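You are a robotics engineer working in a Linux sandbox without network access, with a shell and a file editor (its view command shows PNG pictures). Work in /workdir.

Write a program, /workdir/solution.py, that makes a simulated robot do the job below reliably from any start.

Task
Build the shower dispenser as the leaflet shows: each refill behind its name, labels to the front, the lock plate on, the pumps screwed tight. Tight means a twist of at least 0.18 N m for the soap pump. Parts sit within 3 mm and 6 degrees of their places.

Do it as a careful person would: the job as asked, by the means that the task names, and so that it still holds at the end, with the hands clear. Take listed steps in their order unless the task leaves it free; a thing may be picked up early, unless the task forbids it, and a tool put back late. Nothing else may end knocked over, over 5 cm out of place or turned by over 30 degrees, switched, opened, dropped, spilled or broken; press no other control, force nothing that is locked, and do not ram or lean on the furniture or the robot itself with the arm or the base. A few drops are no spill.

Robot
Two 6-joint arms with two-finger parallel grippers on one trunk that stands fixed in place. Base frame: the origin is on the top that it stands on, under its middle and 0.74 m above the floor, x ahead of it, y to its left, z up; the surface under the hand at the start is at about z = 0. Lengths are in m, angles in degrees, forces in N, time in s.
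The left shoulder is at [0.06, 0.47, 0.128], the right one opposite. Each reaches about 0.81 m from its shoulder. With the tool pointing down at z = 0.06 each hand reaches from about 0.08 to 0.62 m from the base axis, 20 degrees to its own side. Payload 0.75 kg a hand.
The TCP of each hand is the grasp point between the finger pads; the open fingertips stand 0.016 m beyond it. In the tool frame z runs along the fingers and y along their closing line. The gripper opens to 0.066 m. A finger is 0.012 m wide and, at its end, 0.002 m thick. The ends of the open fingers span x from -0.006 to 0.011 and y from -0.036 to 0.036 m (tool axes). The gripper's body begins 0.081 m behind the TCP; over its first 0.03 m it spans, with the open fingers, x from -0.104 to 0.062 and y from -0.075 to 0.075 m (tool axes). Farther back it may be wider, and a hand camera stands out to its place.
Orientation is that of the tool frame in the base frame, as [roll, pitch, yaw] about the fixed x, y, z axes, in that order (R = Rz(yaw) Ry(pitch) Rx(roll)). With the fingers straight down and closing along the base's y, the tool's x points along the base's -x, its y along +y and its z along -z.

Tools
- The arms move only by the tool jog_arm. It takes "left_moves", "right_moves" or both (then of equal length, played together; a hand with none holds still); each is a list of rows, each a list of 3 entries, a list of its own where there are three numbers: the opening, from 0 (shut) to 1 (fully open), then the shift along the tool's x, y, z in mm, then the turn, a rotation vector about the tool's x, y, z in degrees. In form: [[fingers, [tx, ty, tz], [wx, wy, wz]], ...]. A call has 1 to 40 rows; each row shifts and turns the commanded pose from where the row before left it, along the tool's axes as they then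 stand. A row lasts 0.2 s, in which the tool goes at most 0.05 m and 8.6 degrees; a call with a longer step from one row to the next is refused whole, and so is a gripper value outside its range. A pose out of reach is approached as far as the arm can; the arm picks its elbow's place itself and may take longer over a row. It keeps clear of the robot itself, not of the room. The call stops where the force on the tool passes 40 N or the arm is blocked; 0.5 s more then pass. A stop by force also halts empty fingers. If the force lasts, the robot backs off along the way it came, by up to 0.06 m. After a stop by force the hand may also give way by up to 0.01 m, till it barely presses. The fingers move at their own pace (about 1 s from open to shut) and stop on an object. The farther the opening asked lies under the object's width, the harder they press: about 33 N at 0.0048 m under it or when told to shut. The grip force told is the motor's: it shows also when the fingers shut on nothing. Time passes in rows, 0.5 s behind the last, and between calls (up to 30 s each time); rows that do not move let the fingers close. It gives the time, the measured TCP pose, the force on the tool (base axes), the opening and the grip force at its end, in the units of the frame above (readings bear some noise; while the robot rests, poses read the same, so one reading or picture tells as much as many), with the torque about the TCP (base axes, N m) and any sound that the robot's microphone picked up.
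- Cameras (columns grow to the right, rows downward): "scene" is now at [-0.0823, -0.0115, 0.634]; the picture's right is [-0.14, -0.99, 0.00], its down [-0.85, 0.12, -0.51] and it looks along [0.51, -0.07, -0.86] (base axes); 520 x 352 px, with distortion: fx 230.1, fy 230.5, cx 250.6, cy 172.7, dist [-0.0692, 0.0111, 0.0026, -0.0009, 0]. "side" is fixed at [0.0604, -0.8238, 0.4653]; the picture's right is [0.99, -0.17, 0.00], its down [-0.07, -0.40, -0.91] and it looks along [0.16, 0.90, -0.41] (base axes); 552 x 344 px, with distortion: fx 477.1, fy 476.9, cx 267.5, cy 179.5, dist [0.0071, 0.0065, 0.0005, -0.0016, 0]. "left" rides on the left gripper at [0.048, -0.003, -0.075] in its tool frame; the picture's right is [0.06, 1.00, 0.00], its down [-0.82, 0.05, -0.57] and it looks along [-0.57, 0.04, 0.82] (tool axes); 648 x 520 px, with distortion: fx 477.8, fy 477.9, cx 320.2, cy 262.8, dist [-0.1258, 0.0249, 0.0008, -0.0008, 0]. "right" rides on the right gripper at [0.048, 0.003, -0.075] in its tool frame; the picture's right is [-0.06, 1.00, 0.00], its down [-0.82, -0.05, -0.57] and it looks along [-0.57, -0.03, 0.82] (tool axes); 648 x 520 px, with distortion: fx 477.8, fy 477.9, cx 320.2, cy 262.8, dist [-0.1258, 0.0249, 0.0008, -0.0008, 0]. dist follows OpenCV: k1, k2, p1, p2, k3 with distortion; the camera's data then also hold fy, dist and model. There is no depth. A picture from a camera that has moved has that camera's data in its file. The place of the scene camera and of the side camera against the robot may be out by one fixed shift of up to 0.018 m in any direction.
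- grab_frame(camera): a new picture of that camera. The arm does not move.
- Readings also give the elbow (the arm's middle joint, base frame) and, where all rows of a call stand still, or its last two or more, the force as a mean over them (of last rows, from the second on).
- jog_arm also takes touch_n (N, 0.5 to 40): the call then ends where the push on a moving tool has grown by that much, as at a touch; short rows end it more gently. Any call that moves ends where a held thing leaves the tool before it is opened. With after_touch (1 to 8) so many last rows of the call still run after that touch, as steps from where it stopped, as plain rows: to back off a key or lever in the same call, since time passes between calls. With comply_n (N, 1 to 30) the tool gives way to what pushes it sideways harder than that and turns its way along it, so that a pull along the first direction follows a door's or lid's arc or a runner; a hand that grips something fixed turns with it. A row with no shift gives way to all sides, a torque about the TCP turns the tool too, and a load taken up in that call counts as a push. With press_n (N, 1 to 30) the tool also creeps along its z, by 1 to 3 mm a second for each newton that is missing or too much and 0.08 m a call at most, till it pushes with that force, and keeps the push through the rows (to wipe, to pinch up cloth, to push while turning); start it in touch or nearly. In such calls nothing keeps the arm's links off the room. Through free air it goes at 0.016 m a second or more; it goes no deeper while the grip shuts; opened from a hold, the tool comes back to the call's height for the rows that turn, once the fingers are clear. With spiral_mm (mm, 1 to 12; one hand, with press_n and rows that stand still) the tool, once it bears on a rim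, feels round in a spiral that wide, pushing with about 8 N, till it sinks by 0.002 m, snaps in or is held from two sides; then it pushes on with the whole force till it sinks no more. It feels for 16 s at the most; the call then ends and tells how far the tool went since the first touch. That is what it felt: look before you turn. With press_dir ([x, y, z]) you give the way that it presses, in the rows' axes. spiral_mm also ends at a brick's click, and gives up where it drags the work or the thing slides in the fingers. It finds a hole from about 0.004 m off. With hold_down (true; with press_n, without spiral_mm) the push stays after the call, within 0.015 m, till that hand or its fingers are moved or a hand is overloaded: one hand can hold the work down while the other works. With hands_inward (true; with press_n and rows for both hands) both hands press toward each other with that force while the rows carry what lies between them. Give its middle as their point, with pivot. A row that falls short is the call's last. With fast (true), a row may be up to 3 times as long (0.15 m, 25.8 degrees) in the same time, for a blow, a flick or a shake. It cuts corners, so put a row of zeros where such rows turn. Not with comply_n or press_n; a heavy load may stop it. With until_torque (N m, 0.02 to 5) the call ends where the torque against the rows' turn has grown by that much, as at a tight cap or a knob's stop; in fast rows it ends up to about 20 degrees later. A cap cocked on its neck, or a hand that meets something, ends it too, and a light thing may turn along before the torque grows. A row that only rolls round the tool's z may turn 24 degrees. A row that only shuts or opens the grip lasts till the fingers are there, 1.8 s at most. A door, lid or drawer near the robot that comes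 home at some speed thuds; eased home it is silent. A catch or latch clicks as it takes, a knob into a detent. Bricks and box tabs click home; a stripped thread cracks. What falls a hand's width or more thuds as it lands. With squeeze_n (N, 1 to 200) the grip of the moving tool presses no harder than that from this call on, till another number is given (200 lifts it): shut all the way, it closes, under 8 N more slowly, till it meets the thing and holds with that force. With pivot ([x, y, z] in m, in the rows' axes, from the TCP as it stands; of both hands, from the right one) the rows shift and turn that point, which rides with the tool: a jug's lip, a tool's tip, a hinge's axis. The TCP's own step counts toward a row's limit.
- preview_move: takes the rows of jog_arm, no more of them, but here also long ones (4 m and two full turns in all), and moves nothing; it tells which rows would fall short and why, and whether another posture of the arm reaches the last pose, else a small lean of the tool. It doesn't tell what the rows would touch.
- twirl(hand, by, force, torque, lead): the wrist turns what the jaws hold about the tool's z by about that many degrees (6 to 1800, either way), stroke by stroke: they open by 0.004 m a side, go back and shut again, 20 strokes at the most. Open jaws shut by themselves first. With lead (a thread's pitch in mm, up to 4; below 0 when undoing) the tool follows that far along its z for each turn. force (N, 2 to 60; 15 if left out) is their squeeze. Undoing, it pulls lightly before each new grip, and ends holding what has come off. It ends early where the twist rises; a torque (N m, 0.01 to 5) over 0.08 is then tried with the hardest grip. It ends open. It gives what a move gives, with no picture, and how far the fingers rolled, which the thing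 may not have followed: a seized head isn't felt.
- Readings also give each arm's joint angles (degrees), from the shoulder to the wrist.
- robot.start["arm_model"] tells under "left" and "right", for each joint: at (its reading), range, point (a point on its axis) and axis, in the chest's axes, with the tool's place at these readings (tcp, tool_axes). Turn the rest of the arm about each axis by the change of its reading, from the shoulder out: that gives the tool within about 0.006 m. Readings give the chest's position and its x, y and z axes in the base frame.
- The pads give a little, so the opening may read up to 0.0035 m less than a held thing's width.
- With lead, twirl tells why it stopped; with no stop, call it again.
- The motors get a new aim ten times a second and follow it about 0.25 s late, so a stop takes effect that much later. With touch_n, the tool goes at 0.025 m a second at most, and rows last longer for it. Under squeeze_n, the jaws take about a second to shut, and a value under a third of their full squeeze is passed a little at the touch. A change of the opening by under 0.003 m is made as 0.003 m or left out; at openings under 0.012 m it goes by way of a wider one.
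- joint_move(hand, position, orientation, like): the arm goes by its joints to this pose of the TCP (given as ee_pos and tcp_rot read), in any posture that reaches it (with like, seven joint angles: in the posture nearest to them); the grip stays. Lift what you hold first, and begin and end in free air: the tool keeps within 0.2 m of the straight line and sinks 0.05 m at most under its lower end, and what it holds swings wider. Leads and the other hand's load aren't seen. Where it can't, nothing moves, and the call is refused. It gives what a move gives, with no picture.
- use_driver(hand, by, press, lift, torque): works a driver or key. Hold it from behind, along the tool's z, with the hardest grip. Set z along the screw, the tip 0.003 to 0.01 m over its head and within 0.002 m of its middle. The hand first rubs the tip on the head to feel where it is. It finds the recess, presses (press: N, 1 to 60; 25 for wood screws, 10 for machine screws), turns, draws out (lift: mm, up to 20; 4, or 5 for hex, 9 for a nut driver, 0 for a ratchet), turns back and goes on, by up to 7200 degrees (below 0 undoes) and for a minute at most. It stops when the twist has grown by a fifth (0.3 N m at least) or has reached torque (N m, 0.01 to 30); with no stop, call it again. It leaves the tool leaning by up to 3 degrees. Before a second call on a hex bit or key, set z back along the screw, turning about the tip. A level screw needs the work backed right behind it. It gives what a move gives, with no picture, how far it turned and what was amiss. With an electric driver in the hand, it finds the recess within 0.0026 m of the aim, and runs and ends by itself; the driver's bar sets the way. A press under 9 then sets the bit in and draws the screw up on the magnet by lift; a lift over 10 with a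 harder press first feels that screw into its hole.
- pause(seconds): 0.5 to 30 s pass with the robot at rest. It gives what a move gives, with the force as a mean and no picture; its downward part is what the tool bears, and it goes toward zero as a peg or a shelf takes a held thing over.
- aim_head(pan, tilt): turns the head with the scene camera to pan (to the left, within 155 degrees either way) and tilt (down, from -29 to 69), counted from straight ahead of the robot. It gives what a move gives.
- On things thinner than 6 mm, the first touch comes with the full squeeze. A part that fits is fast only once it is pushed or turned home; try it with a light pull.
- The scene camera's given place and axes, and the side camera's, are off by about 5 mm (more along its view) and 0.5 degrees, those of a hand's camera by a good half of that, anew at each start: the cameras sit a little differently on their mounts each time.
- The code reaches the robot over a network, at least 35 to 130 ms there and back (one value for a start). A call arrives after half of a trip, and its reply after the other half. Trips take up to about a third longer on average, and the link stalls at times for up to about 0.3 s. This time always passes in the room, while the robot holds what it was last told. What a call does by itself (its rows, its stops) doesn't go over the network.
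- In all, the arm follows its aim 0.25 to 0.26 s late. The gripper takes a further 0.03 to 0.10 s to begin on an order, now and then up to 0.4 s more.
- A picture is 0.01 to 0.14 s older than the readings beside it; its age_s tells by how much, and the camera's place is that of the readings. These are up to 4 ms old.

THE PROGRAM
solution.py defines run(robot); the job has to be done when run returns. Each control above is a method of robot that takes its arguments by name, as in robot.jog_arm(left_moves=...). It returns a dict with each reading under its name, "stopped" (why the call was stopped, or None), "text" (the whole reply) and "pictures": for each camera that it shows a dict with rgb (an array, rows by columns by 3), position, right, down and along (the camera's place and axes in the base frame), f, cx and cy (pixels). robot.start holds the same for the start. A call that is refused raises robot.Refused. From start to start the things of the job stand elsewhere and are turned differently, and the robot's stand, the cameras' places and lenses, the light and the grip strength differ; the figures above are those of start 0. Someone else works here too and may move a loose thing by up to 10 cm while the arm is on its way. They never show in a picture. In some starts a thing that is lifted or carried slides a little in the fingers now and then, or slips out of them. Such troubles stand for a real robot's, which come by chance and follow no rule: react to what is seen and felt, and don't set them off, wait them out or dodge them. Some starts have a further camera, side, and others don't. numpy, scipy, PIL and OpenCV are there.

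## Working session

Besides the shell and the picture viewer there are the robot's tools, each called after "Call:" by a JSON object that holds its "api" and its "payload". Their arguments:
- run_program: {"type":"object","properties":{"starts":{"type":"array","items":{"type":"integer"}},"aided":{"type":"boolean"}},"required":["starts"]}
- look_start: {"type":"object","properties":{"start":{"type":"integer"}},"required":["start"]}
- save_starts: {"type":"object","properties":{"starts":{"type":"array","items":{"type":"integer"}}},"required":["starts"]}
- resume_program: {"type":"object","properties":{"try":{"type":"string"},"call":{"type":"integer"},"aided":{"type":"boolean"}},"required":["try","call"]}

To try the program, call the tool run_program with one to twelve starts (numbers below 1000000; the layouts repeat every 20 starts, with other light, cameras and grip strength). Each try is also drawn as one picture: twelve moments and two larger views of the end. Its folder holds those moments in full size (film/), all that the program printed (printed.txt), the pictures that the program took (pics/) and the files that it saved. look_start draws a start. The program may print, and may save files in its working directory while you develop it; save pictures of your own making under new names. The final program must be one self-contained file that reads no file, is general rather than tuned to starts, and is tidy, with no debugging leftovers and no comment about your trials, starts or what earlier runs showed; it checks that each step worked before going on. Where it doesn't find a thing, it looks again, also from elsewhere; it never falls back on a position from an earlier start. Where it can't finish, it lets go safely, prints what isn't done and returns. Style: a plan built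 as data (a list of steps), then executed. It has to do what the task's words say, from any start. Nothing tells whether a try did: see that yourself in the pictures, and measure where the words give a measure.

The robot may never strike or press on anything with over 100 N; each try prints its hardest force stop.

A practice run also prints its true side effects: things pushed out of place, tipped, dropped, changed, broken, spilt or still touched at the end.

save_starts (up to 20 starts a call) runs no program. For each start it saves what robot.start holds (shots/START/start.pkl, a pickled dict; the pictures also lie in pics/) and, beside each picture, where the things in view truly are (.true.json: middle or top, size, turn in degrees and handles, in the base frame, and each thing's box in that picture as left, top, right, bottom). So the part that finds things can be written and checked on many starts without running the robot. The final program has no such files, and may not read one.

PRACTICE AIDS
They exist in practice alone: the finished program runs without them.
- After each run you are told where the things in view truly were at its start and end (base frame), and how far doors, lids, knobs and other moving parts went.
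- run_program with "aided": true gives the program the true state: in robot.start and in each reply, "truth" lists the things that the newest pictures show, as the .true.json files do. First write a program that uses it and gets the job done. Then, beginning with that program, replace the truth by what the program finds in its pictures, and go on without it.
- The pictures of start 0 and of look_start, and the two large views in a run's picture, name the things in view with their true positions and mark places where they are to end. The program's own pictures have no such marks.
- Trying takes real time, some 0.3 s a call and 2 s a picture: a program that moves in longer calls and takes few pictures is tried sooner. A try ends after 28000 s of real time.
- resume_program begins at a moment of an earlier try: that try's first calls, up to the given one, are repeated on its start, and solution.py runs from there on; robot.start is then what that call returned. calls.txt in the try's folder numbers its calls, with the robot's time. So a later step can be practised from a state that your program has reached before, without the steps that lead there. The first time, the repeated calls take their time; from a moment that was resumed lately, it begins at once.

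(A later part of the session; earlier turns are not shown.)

Call:
{"api": "run_program", "payload": {"starts": [0,2], "aided": true}}

```text
start 0: the program ran to its end; ended at 944 s after 625 calls; force stops 0; side effects: none; picture: runs/018_start0/film.png
truly, at the start (base frame, m): dispenser holder middle [0.342, -0.083, 0.07], turned 81.0 degrees; shampoo refill middle [0.343, 0.152, 0.06], turned 67.0 degrees; conditioner refill middle [0.23, 0.263, 0.06], turned 62.0 degrees; body wash refill middle [0.16, 0.169, 0.06], turned -78.0 degrees; lock plate middle [0.171, -0.106, 0.019], turned -107.0 degrees; soap pump middle [0.144, -0.335, 0.07], turned -9.0 degrees; soap pump middle [0.207, -0.346, 0.07], turned -9.0 degrees; soap pump middle [0.273, -0.356, 0.07], turned -9.0 degrees; pump stand middle [0.21, -0.338, 0.037], turned -99.0 degrees; plate rest middle [0.171, -0.106, 0.008], turned -107.0 degrees; leaflet middle [0.539, -0.061, 0.133], turned -87.0 degrees
truly, at the end (base frame, m): dispenser holder middle [0.342, -0.082, 0.07], turned 81.0 degrees; shampoo refill middle [0.33, -0.161, 0.074], turned 79.0 degrees; conditioner refill middle [0.342, -0.082, 0.074], turned 79.0 degrees; body wash refill middle [0.355, -0.004, 0.074], turned 79.0 degrees; lock plate middle [0.342, -0.082, 0.117], turned -99.0 degrees; soap pump middle [0.336, -0.164, 0.104], turned 71.0 degrees; soap pump middle [0.349, -0.085, 0.104], turned 72.0 degrees; soap pump middle [0.361, -0.006, 0.104], turned 72.0 degrees; pump stand middle [0.208, -0.34, 0.037], turned -99.0 degrees; plate rest middle [0.171, -0.106, 0.008], turned -107.0 degrees; leaflet middle [0.539, -0.061, 0.133], turned -87.0 degrees
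68
#518   see *pump 0.70{-1.4 2.8 -0.8 0.6 t0/0} lock  0.89 holde 0.62 pump 0.76
#518   stroke ['right'] now 731 guess 742 z 30.8 tight True [0.59, 0.65, 0.58, 0.46, 0.41, 0.36, 0.19, 0.33, 0.59]
#518 t=772 cpu=82 STEP set a pump on the shampoo
#518  pick pump right tilt 20
#522   see pump  0.96 *pump 0.81{1.0 2.2 -0.0 1.2 t2/2} holde 0.87
#523   detect holder 0.41 (None, array([305., -75.,   0.]))
#525   see pump  0.94 *pump 0.79{1.1 2.2 0.0 1.2 t2/2}
#529   see pump  0.94 holde 0.89 *pump 0.66{1.2 3.2 -0.6 -0.1 t2/2}
#529   picked 0.0297 in hand [-0.95  0.23  0.8   0.11  0.46 -0.44]
#529  set_down pump on shampoo [ 329.92 -157.27   52.59]
#531   see pump  0.89 *pump 0.60{-0.9 5.3 -1.0 0.8 t1/1}
#532   detect holder 0.39 (None, array([305., -55.,   0.]))
#535   see pump  0.93 *pump 0.64{-0.4 5.0 -1.2 0.2 t1/0} holde 0.70 lock  0.57
#535   lower from [ 1.68  0.2  95.17 -0.29 -0.21 -0.13]
#551   lowered [ 0.47 -0.81 -1.35 -0.41 -0.25 -0.  ] [-1.4, 0.2, 15.5]
#552   see holde 0.84 *pump 0.64{-0.2 3.8 -0.6 0.5 t1/0} lock  0.72
#555   see holde 0.94 *pump 0.65{-0.2 4.2 0.1 0.2 t2/0} lock  0.72
#555   set [-0.04 -2.02 -0.61 -1.29 -0.33 -0.15]
#555 t=825 cpu=94 STEP screw the shampoo pump tight
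#559   see *pump 0.68{0.0 4.0 0.1 0.1 t1/0} pump  0.25 lock  0.87
#566   see pump  0.69 *pump 0.67{-0.4 3.6 0.4 -0.6 t1/0} lock  0.86 holde 0.87
#566   stroke ['right'] now 316 guess 315 z 34.8 tight False []
#571   see *pump 0.72{-0.4 3.6 0.6 -0.3 t0/0} pump  0.71 lock  0.81
#579   see pump  0.68 *pump 0.66{0.3 3.7 -0.6 -0.0 t1/0} lock  0.78 holde 0.67
#579   stroke ['right'] now 636 guess 638 z 31.7 tight False []
#583   see *pump 0.74{0.3 3.6 -0.8 -0.1 t1/0} lock  0.77 holde 0.97 pump 0.89 pump 0.85 condi 0.66
#589   see *pump 0.74{0.2 3.9 -0.1 0.7 t0/0} lock  0.73 holde 0.40
#589   stroke ['right'] now 694 guess 695 z 31.3 tight False []
#591   see *pump 0.70{0.3 4.0 -0.2 0.5 t0/0} holde 0.70 lock  0.80
#605   see *pump 0.71{0.2 3.2 -0.1 0.4 t0/0} lock  0.74 holde 0.38
#605   stroke ['right'] now 728 guess 720 z 31.3 tight False [0.1, 0.11, 0.11, 0.08, 0.16, 0.16, 0.16, 0.28, 0.51]
#607   see *pump 0.74{0.2 3.2 -0.4 0.4 t0/0} lock  0.76 pump 0.64
#622   see *pump 0.69{-0.1 3.7 -0.8 0.0 t0/0} lock  0.85 pump 0.75
#622   stroke ['right'] now 731 guess 743 z 30.7 tight True [0.6, 0.61, 0.57, 0.52, 0.41, 0.34, 0.24, 0.39, 0.63]
#622 t=938 cpu=101 STEP clear the hands
The dispenser is built.




























































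END calls 626 cpu 101

start 2: the program ran to its end; ended at 513 s after 221 calls; force stops 0; side effects: none; picture: runs/018_start2/film.png
truly, at the start (base frame, m): dispenser holder middle [0.294, -0.037, 0.07], turned -69.0 degrees; shampoo refill middle [0.355, 0.219, 0.06], turned -98.0 degrees; conditioner refill middle [0.247, 0.323, 0.06], turned 10.0 degrees; body wash refill middle [0.218, 0.175, 0.06], turned 180.0 degrees; lock plate middle [0.132, -0.034, 0.019], turned -96.0 degrees; soap pump middle [0.16, -0.262, 0.07], turned -11.0 degrees; soap pump middle [0.223, -0.275, 0.07], turned -12.0 degrees; soap pump middle [0.288, -0.288, 0.07], turned -12.0 degrees; leaflet middle [0.532, 0.057, 0.133], turned -89.0 degrees; pump stand middle [0.226, -0.267, 0.037], turned -102.0 degrees; plate rest middle [0.132, -0.034, 0.008], turned -96.0 degrees
truly, at the end (base frame, m): dispenser holder middle [0.327, 0.006, 0.07], turned -69.0 degrees; shampoo refill middle [0.299, 0.081, 0.074], turned -69.0 degrees; conditioner refill middle [0.328, 0.005, 0.074], turned -69.0 degrees; body wash refill middle [0.356, -0.069, 0.074], turned -69.0 degrees; lock plate middle [0.327, 0.006, 0.117], turned -69.0 degrees; soap pump middle [0.16, -0.262, 0.07], turned -11.0 degrees; soap pump middle [0.223, -0.275, 0.07], turned -12.0 degrees; soap pump middle [0.288, -0.288, 0.07], turned -12.0 degrees; pump stand middle [0.226, -0.267, 0.037], turned -102.0 degrees; leaflet middle [0.532, 0.057, 0.133], turned -89.0 degrees
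mp 0.86{-4.0 3.6 0.1 -0.3 t0/1} condi 0.89 *holde 0.78{-5.3 4.6 -0.2 0.1 t0/0} pump  0.94 body  0.72
#156   lower from [-0.62 -2.19 40.24  0.26 -0.27 -0.38]
#166   lowered [-0.04 -0.92  0.78 -1.29 -0.14  0.09] [2.5, -4.8, 5.4]
#167   see *shamp 0.82{-4.8 3.6 1.0 -0.1 t2/2} *holde 0.65{-5.2 4.4 -0.2 0.1 t0/0} condi 0.70
#170   see holde 0.67 *shamp 0.91{-5.1 2.9 0.3 0.1 t0/0} condi 0.92 pump  0.98
#170   set [-0.34 -0.96  0.53 -0.13  0.27  0.04]
#170 t=445 cpu=241 STEP see the body wash label in front
#170 t=445 cpu=241 STEP see the conditioner label in front
#170 t=445 cpu=241 STEP see the shampoo label in front
#170 t=445 cpu=241 STEP put the lock plate on
#170  pick lock plate left tilt 10
#175   see *lock  0.82{-3.8 2.4 0.4 -0.2 t0/0}
#180   see *lock  0.80{-3.8 2.3 0.4 -0.2 t0/0}
#185   see *lock  0.73{-4.2 2.6 0.5 -0.4 t1/1}
#185   picked 0.0414 in hand [ 2.64 -0.16 -0.17 -0.39 -0.51 -0.15]
#185  set_down lock plate on holder [322.51   9.96 113.33]
#189   see *lock  0.76{-3.4 2.6 0.4 -0.3 t0/0} pump  0.81
#193   see *lock  0.77{-3.5 2.5 -0.3 -0.3 t0/0} pump  0.79
#193   lower from [ 0.56 -0.17 37.39  0.18 -0.01 -0.36]
#213   lowered [-0.48 -0.79  2.58 -0.38  1.98  0.12] [8.3, -12.4, 8.1]
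#214   see *lock  0.74{-4.1 3.6 -0.3 0.0 t1/1} condi 0.73 body  0.59 pump  0.81
#217   see *lock  0.76{-4.3 3.8 1.1 0.0 t0/0} holde 0.80 body  0.69 condi 0.89 pump  0.82
#217   set [ 0.67  0.16  1.75 -0.07 -0.45 -0.11]
#217 t=503 cpu=243 STEP set a pump on the shampoo
set a pump on the shampoo: no grasp leads there
set a pump on the shampoo: no grasp leads there
set a pump on the shampoo: no grasp leads there
set a pump on the shampoo: no grasp leads there
set a pump on the shampoo: no grasp leads there
set a pump on the shampoo: no grasp leads there
set a pump on the shampoo: no grasp leads there
set a pump on the shampoo: no grasp leads there
set a pump on the shampoo: no grasp leads there
set a pump on the shampoo: no grasp leads there
set a pump on the shampoo: no grasp leads there
set a pump on the shampoo: no grasp leads there
set a pump on the shampoo: no grasp leads there
set a pump on the shampoo: no grasp leads there
FAILED set a pump on the shampoo
#221 t=513 cpu=243 STEP clear the hands
Not done: set a pump on the shampoo; screw the shampoo pump tight; set a pump on the conditioner; screw the conditioner pump tight; set a pump on the body wash; screw the body wash pump tight




























































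END calls 222 cpu 243
```

```bash
cd /workdir && head -c 14000 runs/018_start0/printed.txt | cut -c1-170; ls runs/018_start0 | head -5
```

```text
#0 t=0 cpu=0 STEP see the right fingers
#4   see 
#4   detect leaflet 0.93 (None, array([460., -62.,   0.]))
#4   detect holder 0.88 (None, array([335., -75.,   0.]))
#4   detect pump stand 0.79 (None, array([ 205., -335.,    0.]))
#4   detect shampoo 0.92 (None, array([334., 160.,   0.]))
#4   detect body wash 0.83 (None, array([154., 176.,   0.]))
#4   detect conditioner 0.89 (None, array([226., 272.,   0.]))
#4   detect lock plate 0.85 (None, array([ 170., -104.,   16.]))
#4   detect pump 0.88 ('pump stand', array([ 270.75, -345.07,   11.97]))
#4   detect pump 0.86 ('pump stand', array([ 206.83, -334.56,   11.97]))
#4   detect pump 0.86 ('pump stand', array([ 142.47, -324.64,   11.96]))
#5 t=9 cpu=23 STEP see the left fingers
#6 t=9 cpu=23 STEP look over the pumps
#8   see holde 0.87 lock  0.83 *pump  0.90{-0.5 3.1 -0.0 0.4 t0/0} pump 0.75 pump 0.81 pump 0.76
#10   see holde 0.88 lock  0.77 *pump  0.70{1.1 3.8 0.0 0.4 t0/0} pump 0.72 pump 0.73
#10 t=37 cpu=24 STEP look over the holder
#12   see *holde 0.93{-0.1 4.1 0.1 0.3 t0/0} shamp 0.91 condi 0.85
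#14   see *holde 0.86{0.0 4.2 0.0 0.3 t0/0} shamp 0.92 lock  0.82
#14 t=43 cpu=25 STEP look over the holder
#19   see *holde 0.92{-1.4 2.1 0.0 0.3 t0/0} lock  0.94
#21   see *holde 0.90{-0.9 1.6 0.0 0.2 t0/0} lock  0.96
#21 t=56 cpu=25 STEP read the names
#26   see *holde 0.64{-1.1 1.3 0.0 0.2 t0/0} lock  0.89
#28   see lock  0.91 *holde 0.64{-1.3 1.3 0.0 0.2 t0/0}
read the names: the names can't be read
#31   see *holde 0.71{-1.6 1.5 0.0 0.1 t0/0} lock  0.91 body  0.82 condi 0.97
#33   see *holde 0.76{-1.5 1.5 -0.0 0.1 t0/0} lock  0.85 condi 0.65 body  0.86
#37   see *holde 0.94{-1.6 1.6 -0.0 0.1 t0/0}
read the names: the names can't be read
#40   see lock  0.90 *holde 0.73{-1.6 1.5 -0.0 0.1 t0/0} body  0.96
#42   see *holde 0.83{-1.6 1.5 -0.0 0.1 t0/0} lock  0.89 body  0.76
#46   see *holde 0.91{-1.6 1.5 -0.0 0.1 t0/0} lock  0.47
#48   see *holde 0.91{-1.5 1.5 -0.0 0.1 t0/0}
#50   see lock  0.92 *holde 0.76{-1.5 1.4 -0.0 0.1 t0/0}
#50 t=109 cpu=29 STEP find the shampoo label
#52   see holde 0.84 condi 0.63 *shamp 0.88{-2.2 1.5 0.0 -0.5 t0/0}
#52 t=112 cpu=29 STEP find the body wash label
#56   see *body  0.75{-2.6 0.7 -0.1 0.9 t0/0} condi 0.97
#61   see *body  0.83{-2.3 0.7 -0.1 1.0 t0/0}
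#65   see holde 0.79 lock  0.68 *body  0.70{-2.7 0.8 -0.2 1.0 t0/0} shamp 0.65 condi 0.81 pump  0.13
#65 t=141 cpu=31 STEP find the conditioner label
#69   see *condi 0.91{-2.9 1.1 0.2 0.5 t0/0} body  0.77
 signs {(0, 0): 'conditioner', (0, -80): 'shampoo', (1, 0): 'conditioner', (1, 80): 'conditioner', (1, -80): 'conditioner', (0, 80): 'body wash'} ink {'shampoo': {0: [1.0
#69 t=152 cpu=32 STEP put the shampoo behind its name
#69  pick shampoo right tilt 40
#76   see *shamp 0.72{-2.1 1.1 0.0 -0.2 t0/0}
#79   see *shamp 0.86{-2.1 1.0 0.0 -0.2 t0/0}
#83   see *shamp 0.71{-1.6 0.4 0.3 0.0 t2/2}
#83   picked 0.0475 in hand [-0.85  0.36  1.43  0.27  0.39 -0.3 ]
#83  set_down shampoo on holder [ 328.34 -160.71   13.98]
#87   see lock  0.69 *shamp 0.69{-0.5 0.7 1.3 -0.1 t1/1}
#93   see lock  0.71 *shamp 0.69{-0.7 0.3 1.1 0.3 t0/0}
#93   lower from [-0.12  0.01 40.11 -0.02  0.08  0.2 ]
#103   lowered [ 1.68 -1.06  0.7  -0.11 -0.8  -0.28] [-4.2, -9.4, 15.1]
#104   see lock  0.74 *holde 0.81{-1.3 1.4 -0.1 0.1 t0/0} *shamp 0.67{-1.2 1.2 0.2 0.0 t1/0}
#107   see holde 0.82 *shamp 0.79{-1.2 0.2 0.2 -0.5 t0/0} lock  0.81 condi 0.46
#107   set [ 0.39 -0.15  0.17 -0.02 -0.22 -0.72]
#107 t=201 cpu=34 STEP put the conditioner behind its name
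#107  pick conditioner left tilt 30
#114   see lock  0.86 *condi 0.70{-2.6 1.1 0.2 0.5 t0/0} pump  0.41 body  0.72 pump 0.82 pump 0.75
#119   see lock  0.85 *condi 0.55{-2.5 1.0 0.1 0.5 t0/0} body  0.55 pump 0.74 pump 0.68 pump  0.44
#123   see lock  0.85 pump 0.74 *condi 0.39{-1.9 0.1 1.4 0.0 t0/0} pump  0.69
#123   picked 0.0475 in hand [ 0.54 -0.15  1.41 -0.16  0.    0.13]
#123  set_down conditioner on holder [341.07 -81.93  13.94]
#127   see *condi 0.61{-0.5 1.5 1.3 0.4 t2/0} pump 0.59 lock  0.95 pump 0.73
#133   see *condi 0.66{-1.1 1.5 2.0 0.0 t0/2} lock  0.95 pump 0.65 pump 0.72
#133   lower from [ 0.59 -0.61 40.06  0.17 -0.08 -0.14]
#144   lowered [-0.45 -1.68 24.08 -0.26  0.44  0.26] [4.5, -1.9, 9.6]
#145   see *condi 0.69{-0.5 1.6 2.0 0.2 t0/1} pump 0.70 pump 0.73 lock  0.96
#153   see *condi 0.69{-0.7 1.4 1.5 0.4 t0/1} lock  0.93 pump 0.67 pump 0.74
#153   lower from [-0.23 -1.35 40.58 -0.   -0.31  0.19]
#168   lowered [-1.81  0.07  1.39 -0.2   0.92  0.29] [3.8, -2.3, 10.7]
#169   see pump 0.52 *condi 0.80{-0.2 1.0 1.3 0.5 t1/1} pump 0.60
#172   see *condi 0.83{-0.8 1.7 0.4 0.1 t1/0} pump 0.72 pump 0.64 shamp 0.74 pump  0.36 holde 0.91 lock  0.97 pump 0.49
#172   set [ 0.59  0.22  0.43  0.03 -0.57  0.01]
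#172 t=278 cpu=37 STEP put the body wash behind its name
#172  pick body wash left tilt 10
#176   see lock  0.80 *body  0.66{-2.2 0.9 -0.1 0.6 t0/0} holde 0.83
#180   see *body  0.69{-2.1 0.9 -0.1 0.5 t0/0} lock  0.76
#184   see *body  0.65{-1.6 0.7 1.7 -0.4 t0/1} lock  0.86
#184   picked 0.0475 in hand [-0.08 -1.56  2.75 -0.83 -0.06 -1.02]
#184  set_down body wash on holder [353.76  -2.58  13.9 ]
#188   see *body  0.56{-0.9 1.4 1.9 -1.1 t0/1}
#193   see *body  0.67{-0.4 1.7 1.9 -0.9 t0/1} *holde 0.82{-0.6 0.9 -0.0 0.1 t0/0}
#193   lower from [-0.82 -0.67 38.05  0.09  0.15  0.03]
#201   lowered [-0.48 -0.22 24.54  0.35  0.27  0.31] [3.1, -2.1, 12.0]
#202   see *body  0.59{0.3 1.2 1.1 -1.8 t1/1} *holde 0.79{-0.6 0.9 -0.0 0.0 t0/0}
#210   see *body  0.63{-0.2 1.4 1.5 -1.6 t0/1} *holde 0.78{-0.6 0.8 -0.0 0.0 t0/0}
#210   lower from [ 0.5  -0.51 37.66  0.03 -0.39  0.39]
#218   lowered [-0.65 -0.57 23.22  0.53  0.57  0.28] [5.3, -2.6, 10.4]
#219   see *body  0.62{0.3 0.9 1.1 -1.5 t1/0} *holde 0.71{-0.6 0.8 -0.0 0.0 t0/0}
#223   see *body  0.65{-0.6 1.9 1.4 -0.9 t0/1}
#223   lower from [-0.57 -1.14 40.52 -0.05 -0.   -0.41]
#231   lowered [-1.53 -0.86 23.63  0.38  0.34  0.33] [4.8, -1.2, 12.4]
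#232   see *body  0.58{0.2 0.7 1.8 -1.4 t1/0} *holde 0.82{-0.6 0.8 -0.0 0.0 t0/0}
#236   see *body  0.75{0.5 1.1 1.4 -0.7 t1/1}
#236   lower from [-1.53  2.35 35.55  0.68  0.73  0.76]
#244   lowered [-2.32  0.13  1.46  0.89  0.88  0.48] [1.5, 0.6, 0.9]
#245   see *body  0.69{0.4 1.5 1.5 -0.8 t1/1} *holde 0.81{-0.6 0.8 -0.0 0.0 t0/0}
#248   see holde 0.68 *body  0.59{-0.4 1.3 -2.4 -0.4 t0/0} lock  0.80
#248   set [ 0.02  0.28 -2.26  0.19  0.11  0.46]
#248 t=359 cpu=42 STEP see the shampoo label in front
#248 t=359 cpu=42 STEP see the conditioner label in front
#248 t=359 cpu=42 STEP see the body wash label in front
#248 t=359 cpu=42 STEP put the lock plate on
#248  pick lock plate right tilt 0
#255   see *lock  0.64{-1.1 0.1 0.0 0.5 t0/0}
#258   see *lock  0.65{-1.1 0.1 0.0 0.5 t0/0}
#263   see *lock  0.72{-1.2 1.7 1.0 0.5 t1/1}
#263   picked 0.0414 in hand [ 1.32  0.06  1.79 -0.5   0.36 -0.36]
#263  set_down lock plate on holder [341.36 -81.51 113.57]
#267   see *lock  0.70{-0.9 1.8 0.9 -0.0 t1/1}
#268   detect holder 0.41 (None, array([295., -75.,   0.]))
#271   see *lock  0.71{-1.1 1.3 1.0 0.3 t0/0}
#271   lower from [ 0.68  0.6  38.48  0.13  0.05  0.2 ]
#286   lowered [-0.15  0.17  1.98 -0.17 -0.42 -0.1 ] [-1.6, -0.5, 7.0]
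#287   see *lock  0.74{-1.1 0.9 0.4 0.1 t1/1} body  0.69 condi 0.86
#290   see *lock  0.73{-0.9 0.9 1.4 0.1 t1/0} holde 0.90 body  0.57 condi 0.91
#290   set [ 0.07  0.32  1.83 -0.21  0.67  0.05]
#290 t=416 cpu=48 STEP set a pump on the body wash
#290  pick pump right tilt 20
#295   see *pump 0.75{-0.6 1.4 0.2 -0.2 t1/2} pump 0.73
#296   detect holder 0.46 (None, array([315., -75.,   0.]))
#299   see *pump 0.75{-0.7 1.4 0.2 -0.2 t1/2}
#303   see *pump 0.51{-0.7 1.8 0.4 -0.4 t2/1}
#303   picked 0.029 in hand [ 0.74  0.66  2.08  0.27 -0.45 -0.03]
#303  set_down pump on body wash [354.02  -2.39  50.75]
#307   see *pump 0.60{-1.5 2.0 -1.0 0.1 t1/1} lock  0.69
#308   detect holder 0.44 (None, array([305., -75.,   0.]))
#314   see *pump 0.59{-1.0 1.1 -1.0 -0.3 t0/0}
#314   lower from [-0.55 -0.37 94.2   0.07 -0.19 -0.4 ]
#326   lowered [ 1.38 -0.84  0.62 -0.24 -0.57 -0.31] [1.0, 2.1, 11.2]
#327   see *pump 0.55{-1.4 1.6 -0.4 -0.2 t0/0} lock  0.68
#330   see *pump 0.70{-1.3 0.9 -0.6 0.1 t0/0} lock  0.72
#330   set [-0.01  0.63  0.67  0.61 -0.21  0.04]
#330 t=473 cpu=60 STEP screw the body wash pump tight
#334   see *pump 0.74{-1.2 0.9 -0.3 -0.3 t0/0} holde 0.18 lock  0.85
#342   see lock  0.90 holde 0.93 *pump 0.67{-1.4 1.4 0.2 0.0 t0/0} condi 0.80 shamp 0.84 pump  0.17
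#342   stroke ['right'] now 316 guess 315 z 36.3 tight False []
#347   see *pump 0.75{-1.2 1.4 0.3 0.4 t0/0} lock  0.79 holde 0.52
#356   see lock  0.90 holde 0.93 *pump 0.74{-0.8 0.9 -0.2 0.6 t0/0} shamp 0.84 condi 0.81 pump  0.16
#356   stroke ['right'] now 638 guess 638 z 33.8 tight False []
#360   see *pump 0.70{-0.5 1.2 -0.4 0.4 t0/0} lock  0.73 holde 0.81
#367   see *pump 0.71{-0.8 1.8 -0.2 0.1 t0/0} lock  0.79
#367   stroke ['right'] now 695 guess 695 z 32.8 tight False []
#371   see *pump 0.77{-0.9 2.0 -0.1 0.3 t0/0} holde 0.24 lock  0.88
#387   see *pump 0.77{-1.2 1.1 -0.2 -0.5 t0/0} lock  0.63 condi 0.94 holde 0.19
#387   stroke ['right'] now 728 guess 720 z 32.8 tight False [0.11, 0.14, 0.1, 0.13, 0.15, 0.16, 0.1, 0.22, 0.52]
#389   see *pump 0.80{-1.2 1.2 -0.2 -0.4 t0/0} lock  0.65 condi 0.92
#406   see *pump 0.61{-1.3 2.2 -0.4 0.8 t0/0} lock  0.73
#406   stroke ['right'] now 730 guess 744 z 32.6 tight True [0.58, 0.72, 0.63, 0.47, 0.24, 0.23, 0.44, 0.46, 0.32]
#406 t=603 cpu=66 STEP set a pump on the conditioner
#406  pick pump right tilt 10
#410   see holde 0.82 pump  0.90 *pump 0.59{0.2 2.0 -0.4 1.2 t2/2} pump 0.64
#411   detect holder 0.46 (None, array([335., -55.,   0.]))
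#413   see holde 0.81 pump  0.93 *pump 0.70{0.3 2.1 -0.3 1.1 t2/2} pump 0.67
#417   see holde 0.77 pump  0.91 pump 0.68 *pump 0.45{0.6 2.9 -0.0 1.0 t3/2}
#417   picked 0.029 in hand [ 0.12 -0.32  1.03  0.39 -0.33 -0.23]
#417  set_down pump on conditioner [341.15 -78.76  52.38]
#421   see lock  0.74 holde 0.58 shamp 0.86 *pump 0.57{-2.1 3.2 0.2 0.3 t0/0} pump 0.71
#422   detect holder 0.49 (None, array([315., -75.,   0.]))
#425   see lock  0.73 holde 0.59 shamp 0.80 *pump 0.53{-1.7 2.7 0.8 0.4 t1/1} pump 0.72
#425   lower from [ 0.51  0.94 95.31 -0.24 -0.06  0.05]
#438   lowered [-0.35 -0.89 -0.22 -0.3  -0.02  0.18] [0.4, 0.7, 13.4]
#439   see *pump 0.60{-4.2 5.4 -1.7 2.0 t3/0} holde 0.49 lock  0.64
#442   see holde 0.33 *pump 0.70{-1.6 3.5 -0.4 0.6 t0/0} lock  0.84 shamp 0.95
#442   set [-0.03  0.54 -0.78  0.14  0.15  0.12]
#442 t=652 cpu=76 STEP screw the conditioner pump tight
#446   see *pump 0.69{-1.6 3.2 -0.2 0.5 t0/0} holde 0.26 pump  0.41 lock  0.83
#456   see pump  0.46 lock  0.87 *pump 0.66{-1.2 2.5 0.2 -1.1 t1/0} shamp 0.85 holde 0.90
#456   stroke ['right'] now 324 guess 322 z 34.7 tight False []
#461   see *pump 0.73{-1.2 2.7 0.1 -0.4 t1/0} pump  0.37 holde 0.29 lock  0.88
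#471   see pump  0.46 lock  0.86 *pump 0.74{-1.8 2.9 -0.4 0.1 t1/0} shamp 0.83 holde 0.80
#471   stroke ['right'] now 652 guess 654 z 32.1 tight False []
#475   see *pump 0.72{-1.7 3.1 -0.6 0.1 t0/0} pump 0.80 lock  0.86
#482   see *pump 0.74{-1.4 3.4 -0.1 0.3 t0/0} lock  0.84 shamp 0.91 holde 0.46
#482   stroke ['right'] now 695 guess 695 z 31.4 tight False []
#484   see *pump 0.68{-1.2 3.4 -0.2 0.2 t0/0} lock  0.83 holde 0.65
#500   see *pump 0.71{-1.4 2.3 -0.5 0.3 t0/0} lock  0.86 shamp 0.91 pump 0.68
#500   stroke ['right'] now 728 guess 720 z 31.1 tight False [0.09, 0.14, 0.09, 0.1, 0.13, 0.16, 0.19, 0.28, 0.46]
#502   see *pump 0.70{-1.2 2.2 -0.5 0.1 t0/0} lock  0.83 shamp 0.94 pump 0.68
#518   see *pump 0.70{-1.4 2.8 -0.8 0.6 t0/0} lock  0.89 holde 0.62 pump 0.76
#518   stroke ['right'] now 731 guess 742 z 30.8 tight True [0.59, 0.65, 0.58, 0.46, 0.41, 0.36, 0.19, 0.33, 0.59]
#518 t=772 cpu=82 STEP set a pump on the shampoo
#518  pick pump right tilt 20
#522   see pump  0.96 *pump 0.81{1.0 2.2 -0.0 1.2 t2/2} holde 0.87
#523   detect holder 0.41 (None, array([305., -75.,   0.]))
#525   see pump  0.94 *pump 0.79{1.1 2.2 0.0 1.2 t2/2}
#529   see pump  0.94 holde 0.89 *pump 0.66{1.2 3.2 -0.6 -0.1 t2/2}
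#529   picked 0.0297 in hand [-0.95  0.23  0.8   0.11  0.46 -0.44]
#529  set_down pump on shampoo [ 329.92 -157.27   52.59]
#531   see pump  0.89 *pump 0.60{-0.9 5.3 -1.0 0.8 t1/1}
#532   detect holder 0.39 (None, array([305., -55.,   0.]))
#535   see pump  0.93 *pump 0.64{-0.4 5.0 -1.2 0.2 t1/0} holde 0.70 lock  0.57
#535   lower from [ 1.68  0.2  95.17 -0.29 -0.21 -0.13]
#551   lowered [ 0.47 -0.81 -1.35 -0.41 -0.25 -0.  ] [-1.4, 0.2, 15.5]
#552   see holde 0.84 *pump 0.64{-0.2 3.8 -0.6 0.5 t1/0} lock  0.72
#555   see holde 0.94 *pump 0.65{-0.2 4.2 0.1 0.2 t2/0} lock  0.72
#555   set [-0.04 -2.02 -0.61 -1.29 -0.33 -0.15]
#555 t=825 cpu=94 STEP screw the shampoo pump tight
#559   see *pump 0.68{0.0 4.0 0.1 0.1 t1/0} pump  0.25 lock  0.87
#566   see pump  0.69 *pump 0.67{-0.4 3.6 0.4 -0.6 t1/0} lock  0.86 holde 0.87
#566   stroke ['right'] now 316 guess 315 z 34.8 tight False []
#571   see *pump 0.72{-0.4 3.6 0.6 -0.3 t0/0} pump  0.71 lock  0.81
#579   see pump  0.68 *pump 0.66{0.3 3.7 -0.6 -0.0 t1/0} lock  0.78 holde 0.67
#579   stroke ['right'] now 636 guess 638 z 31.7 tight False []
#583   see *pump 0.74{0.3 3.6 -0.8 -0.1 t1/0} lock  0.77 holde 0.97 pump 0.89 pump 0.85 condi 0.66
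#589   see *pump 0.74{0.2 3.9 -0.1 0.7 t0/0} lock  0.73 holde 0.40
#589   stroke ['right'] now 694 guess 695 z 31.3 tight False []
#591   see *pump 0.70{0.3 4.0 -0.2 0.5 t0/0} holde 0.70 lock  0.80
#605   see *pump 0.71{0.2 3.2 -0.1 0.4 t0/0} lock  0.74 holde 0.38
#605   stroke ['right'] now 728 guess 720 z 31.3 tight False [0.1, 0.11, 0.11, 0.08, 0.16, 0.16, 0.16, 0.28, 0.51]
#607   see *pump 0.74{0.2 3.2 -0.4 0.4 t0/
calls.txt
film
film.png
log.pkl
pics
```

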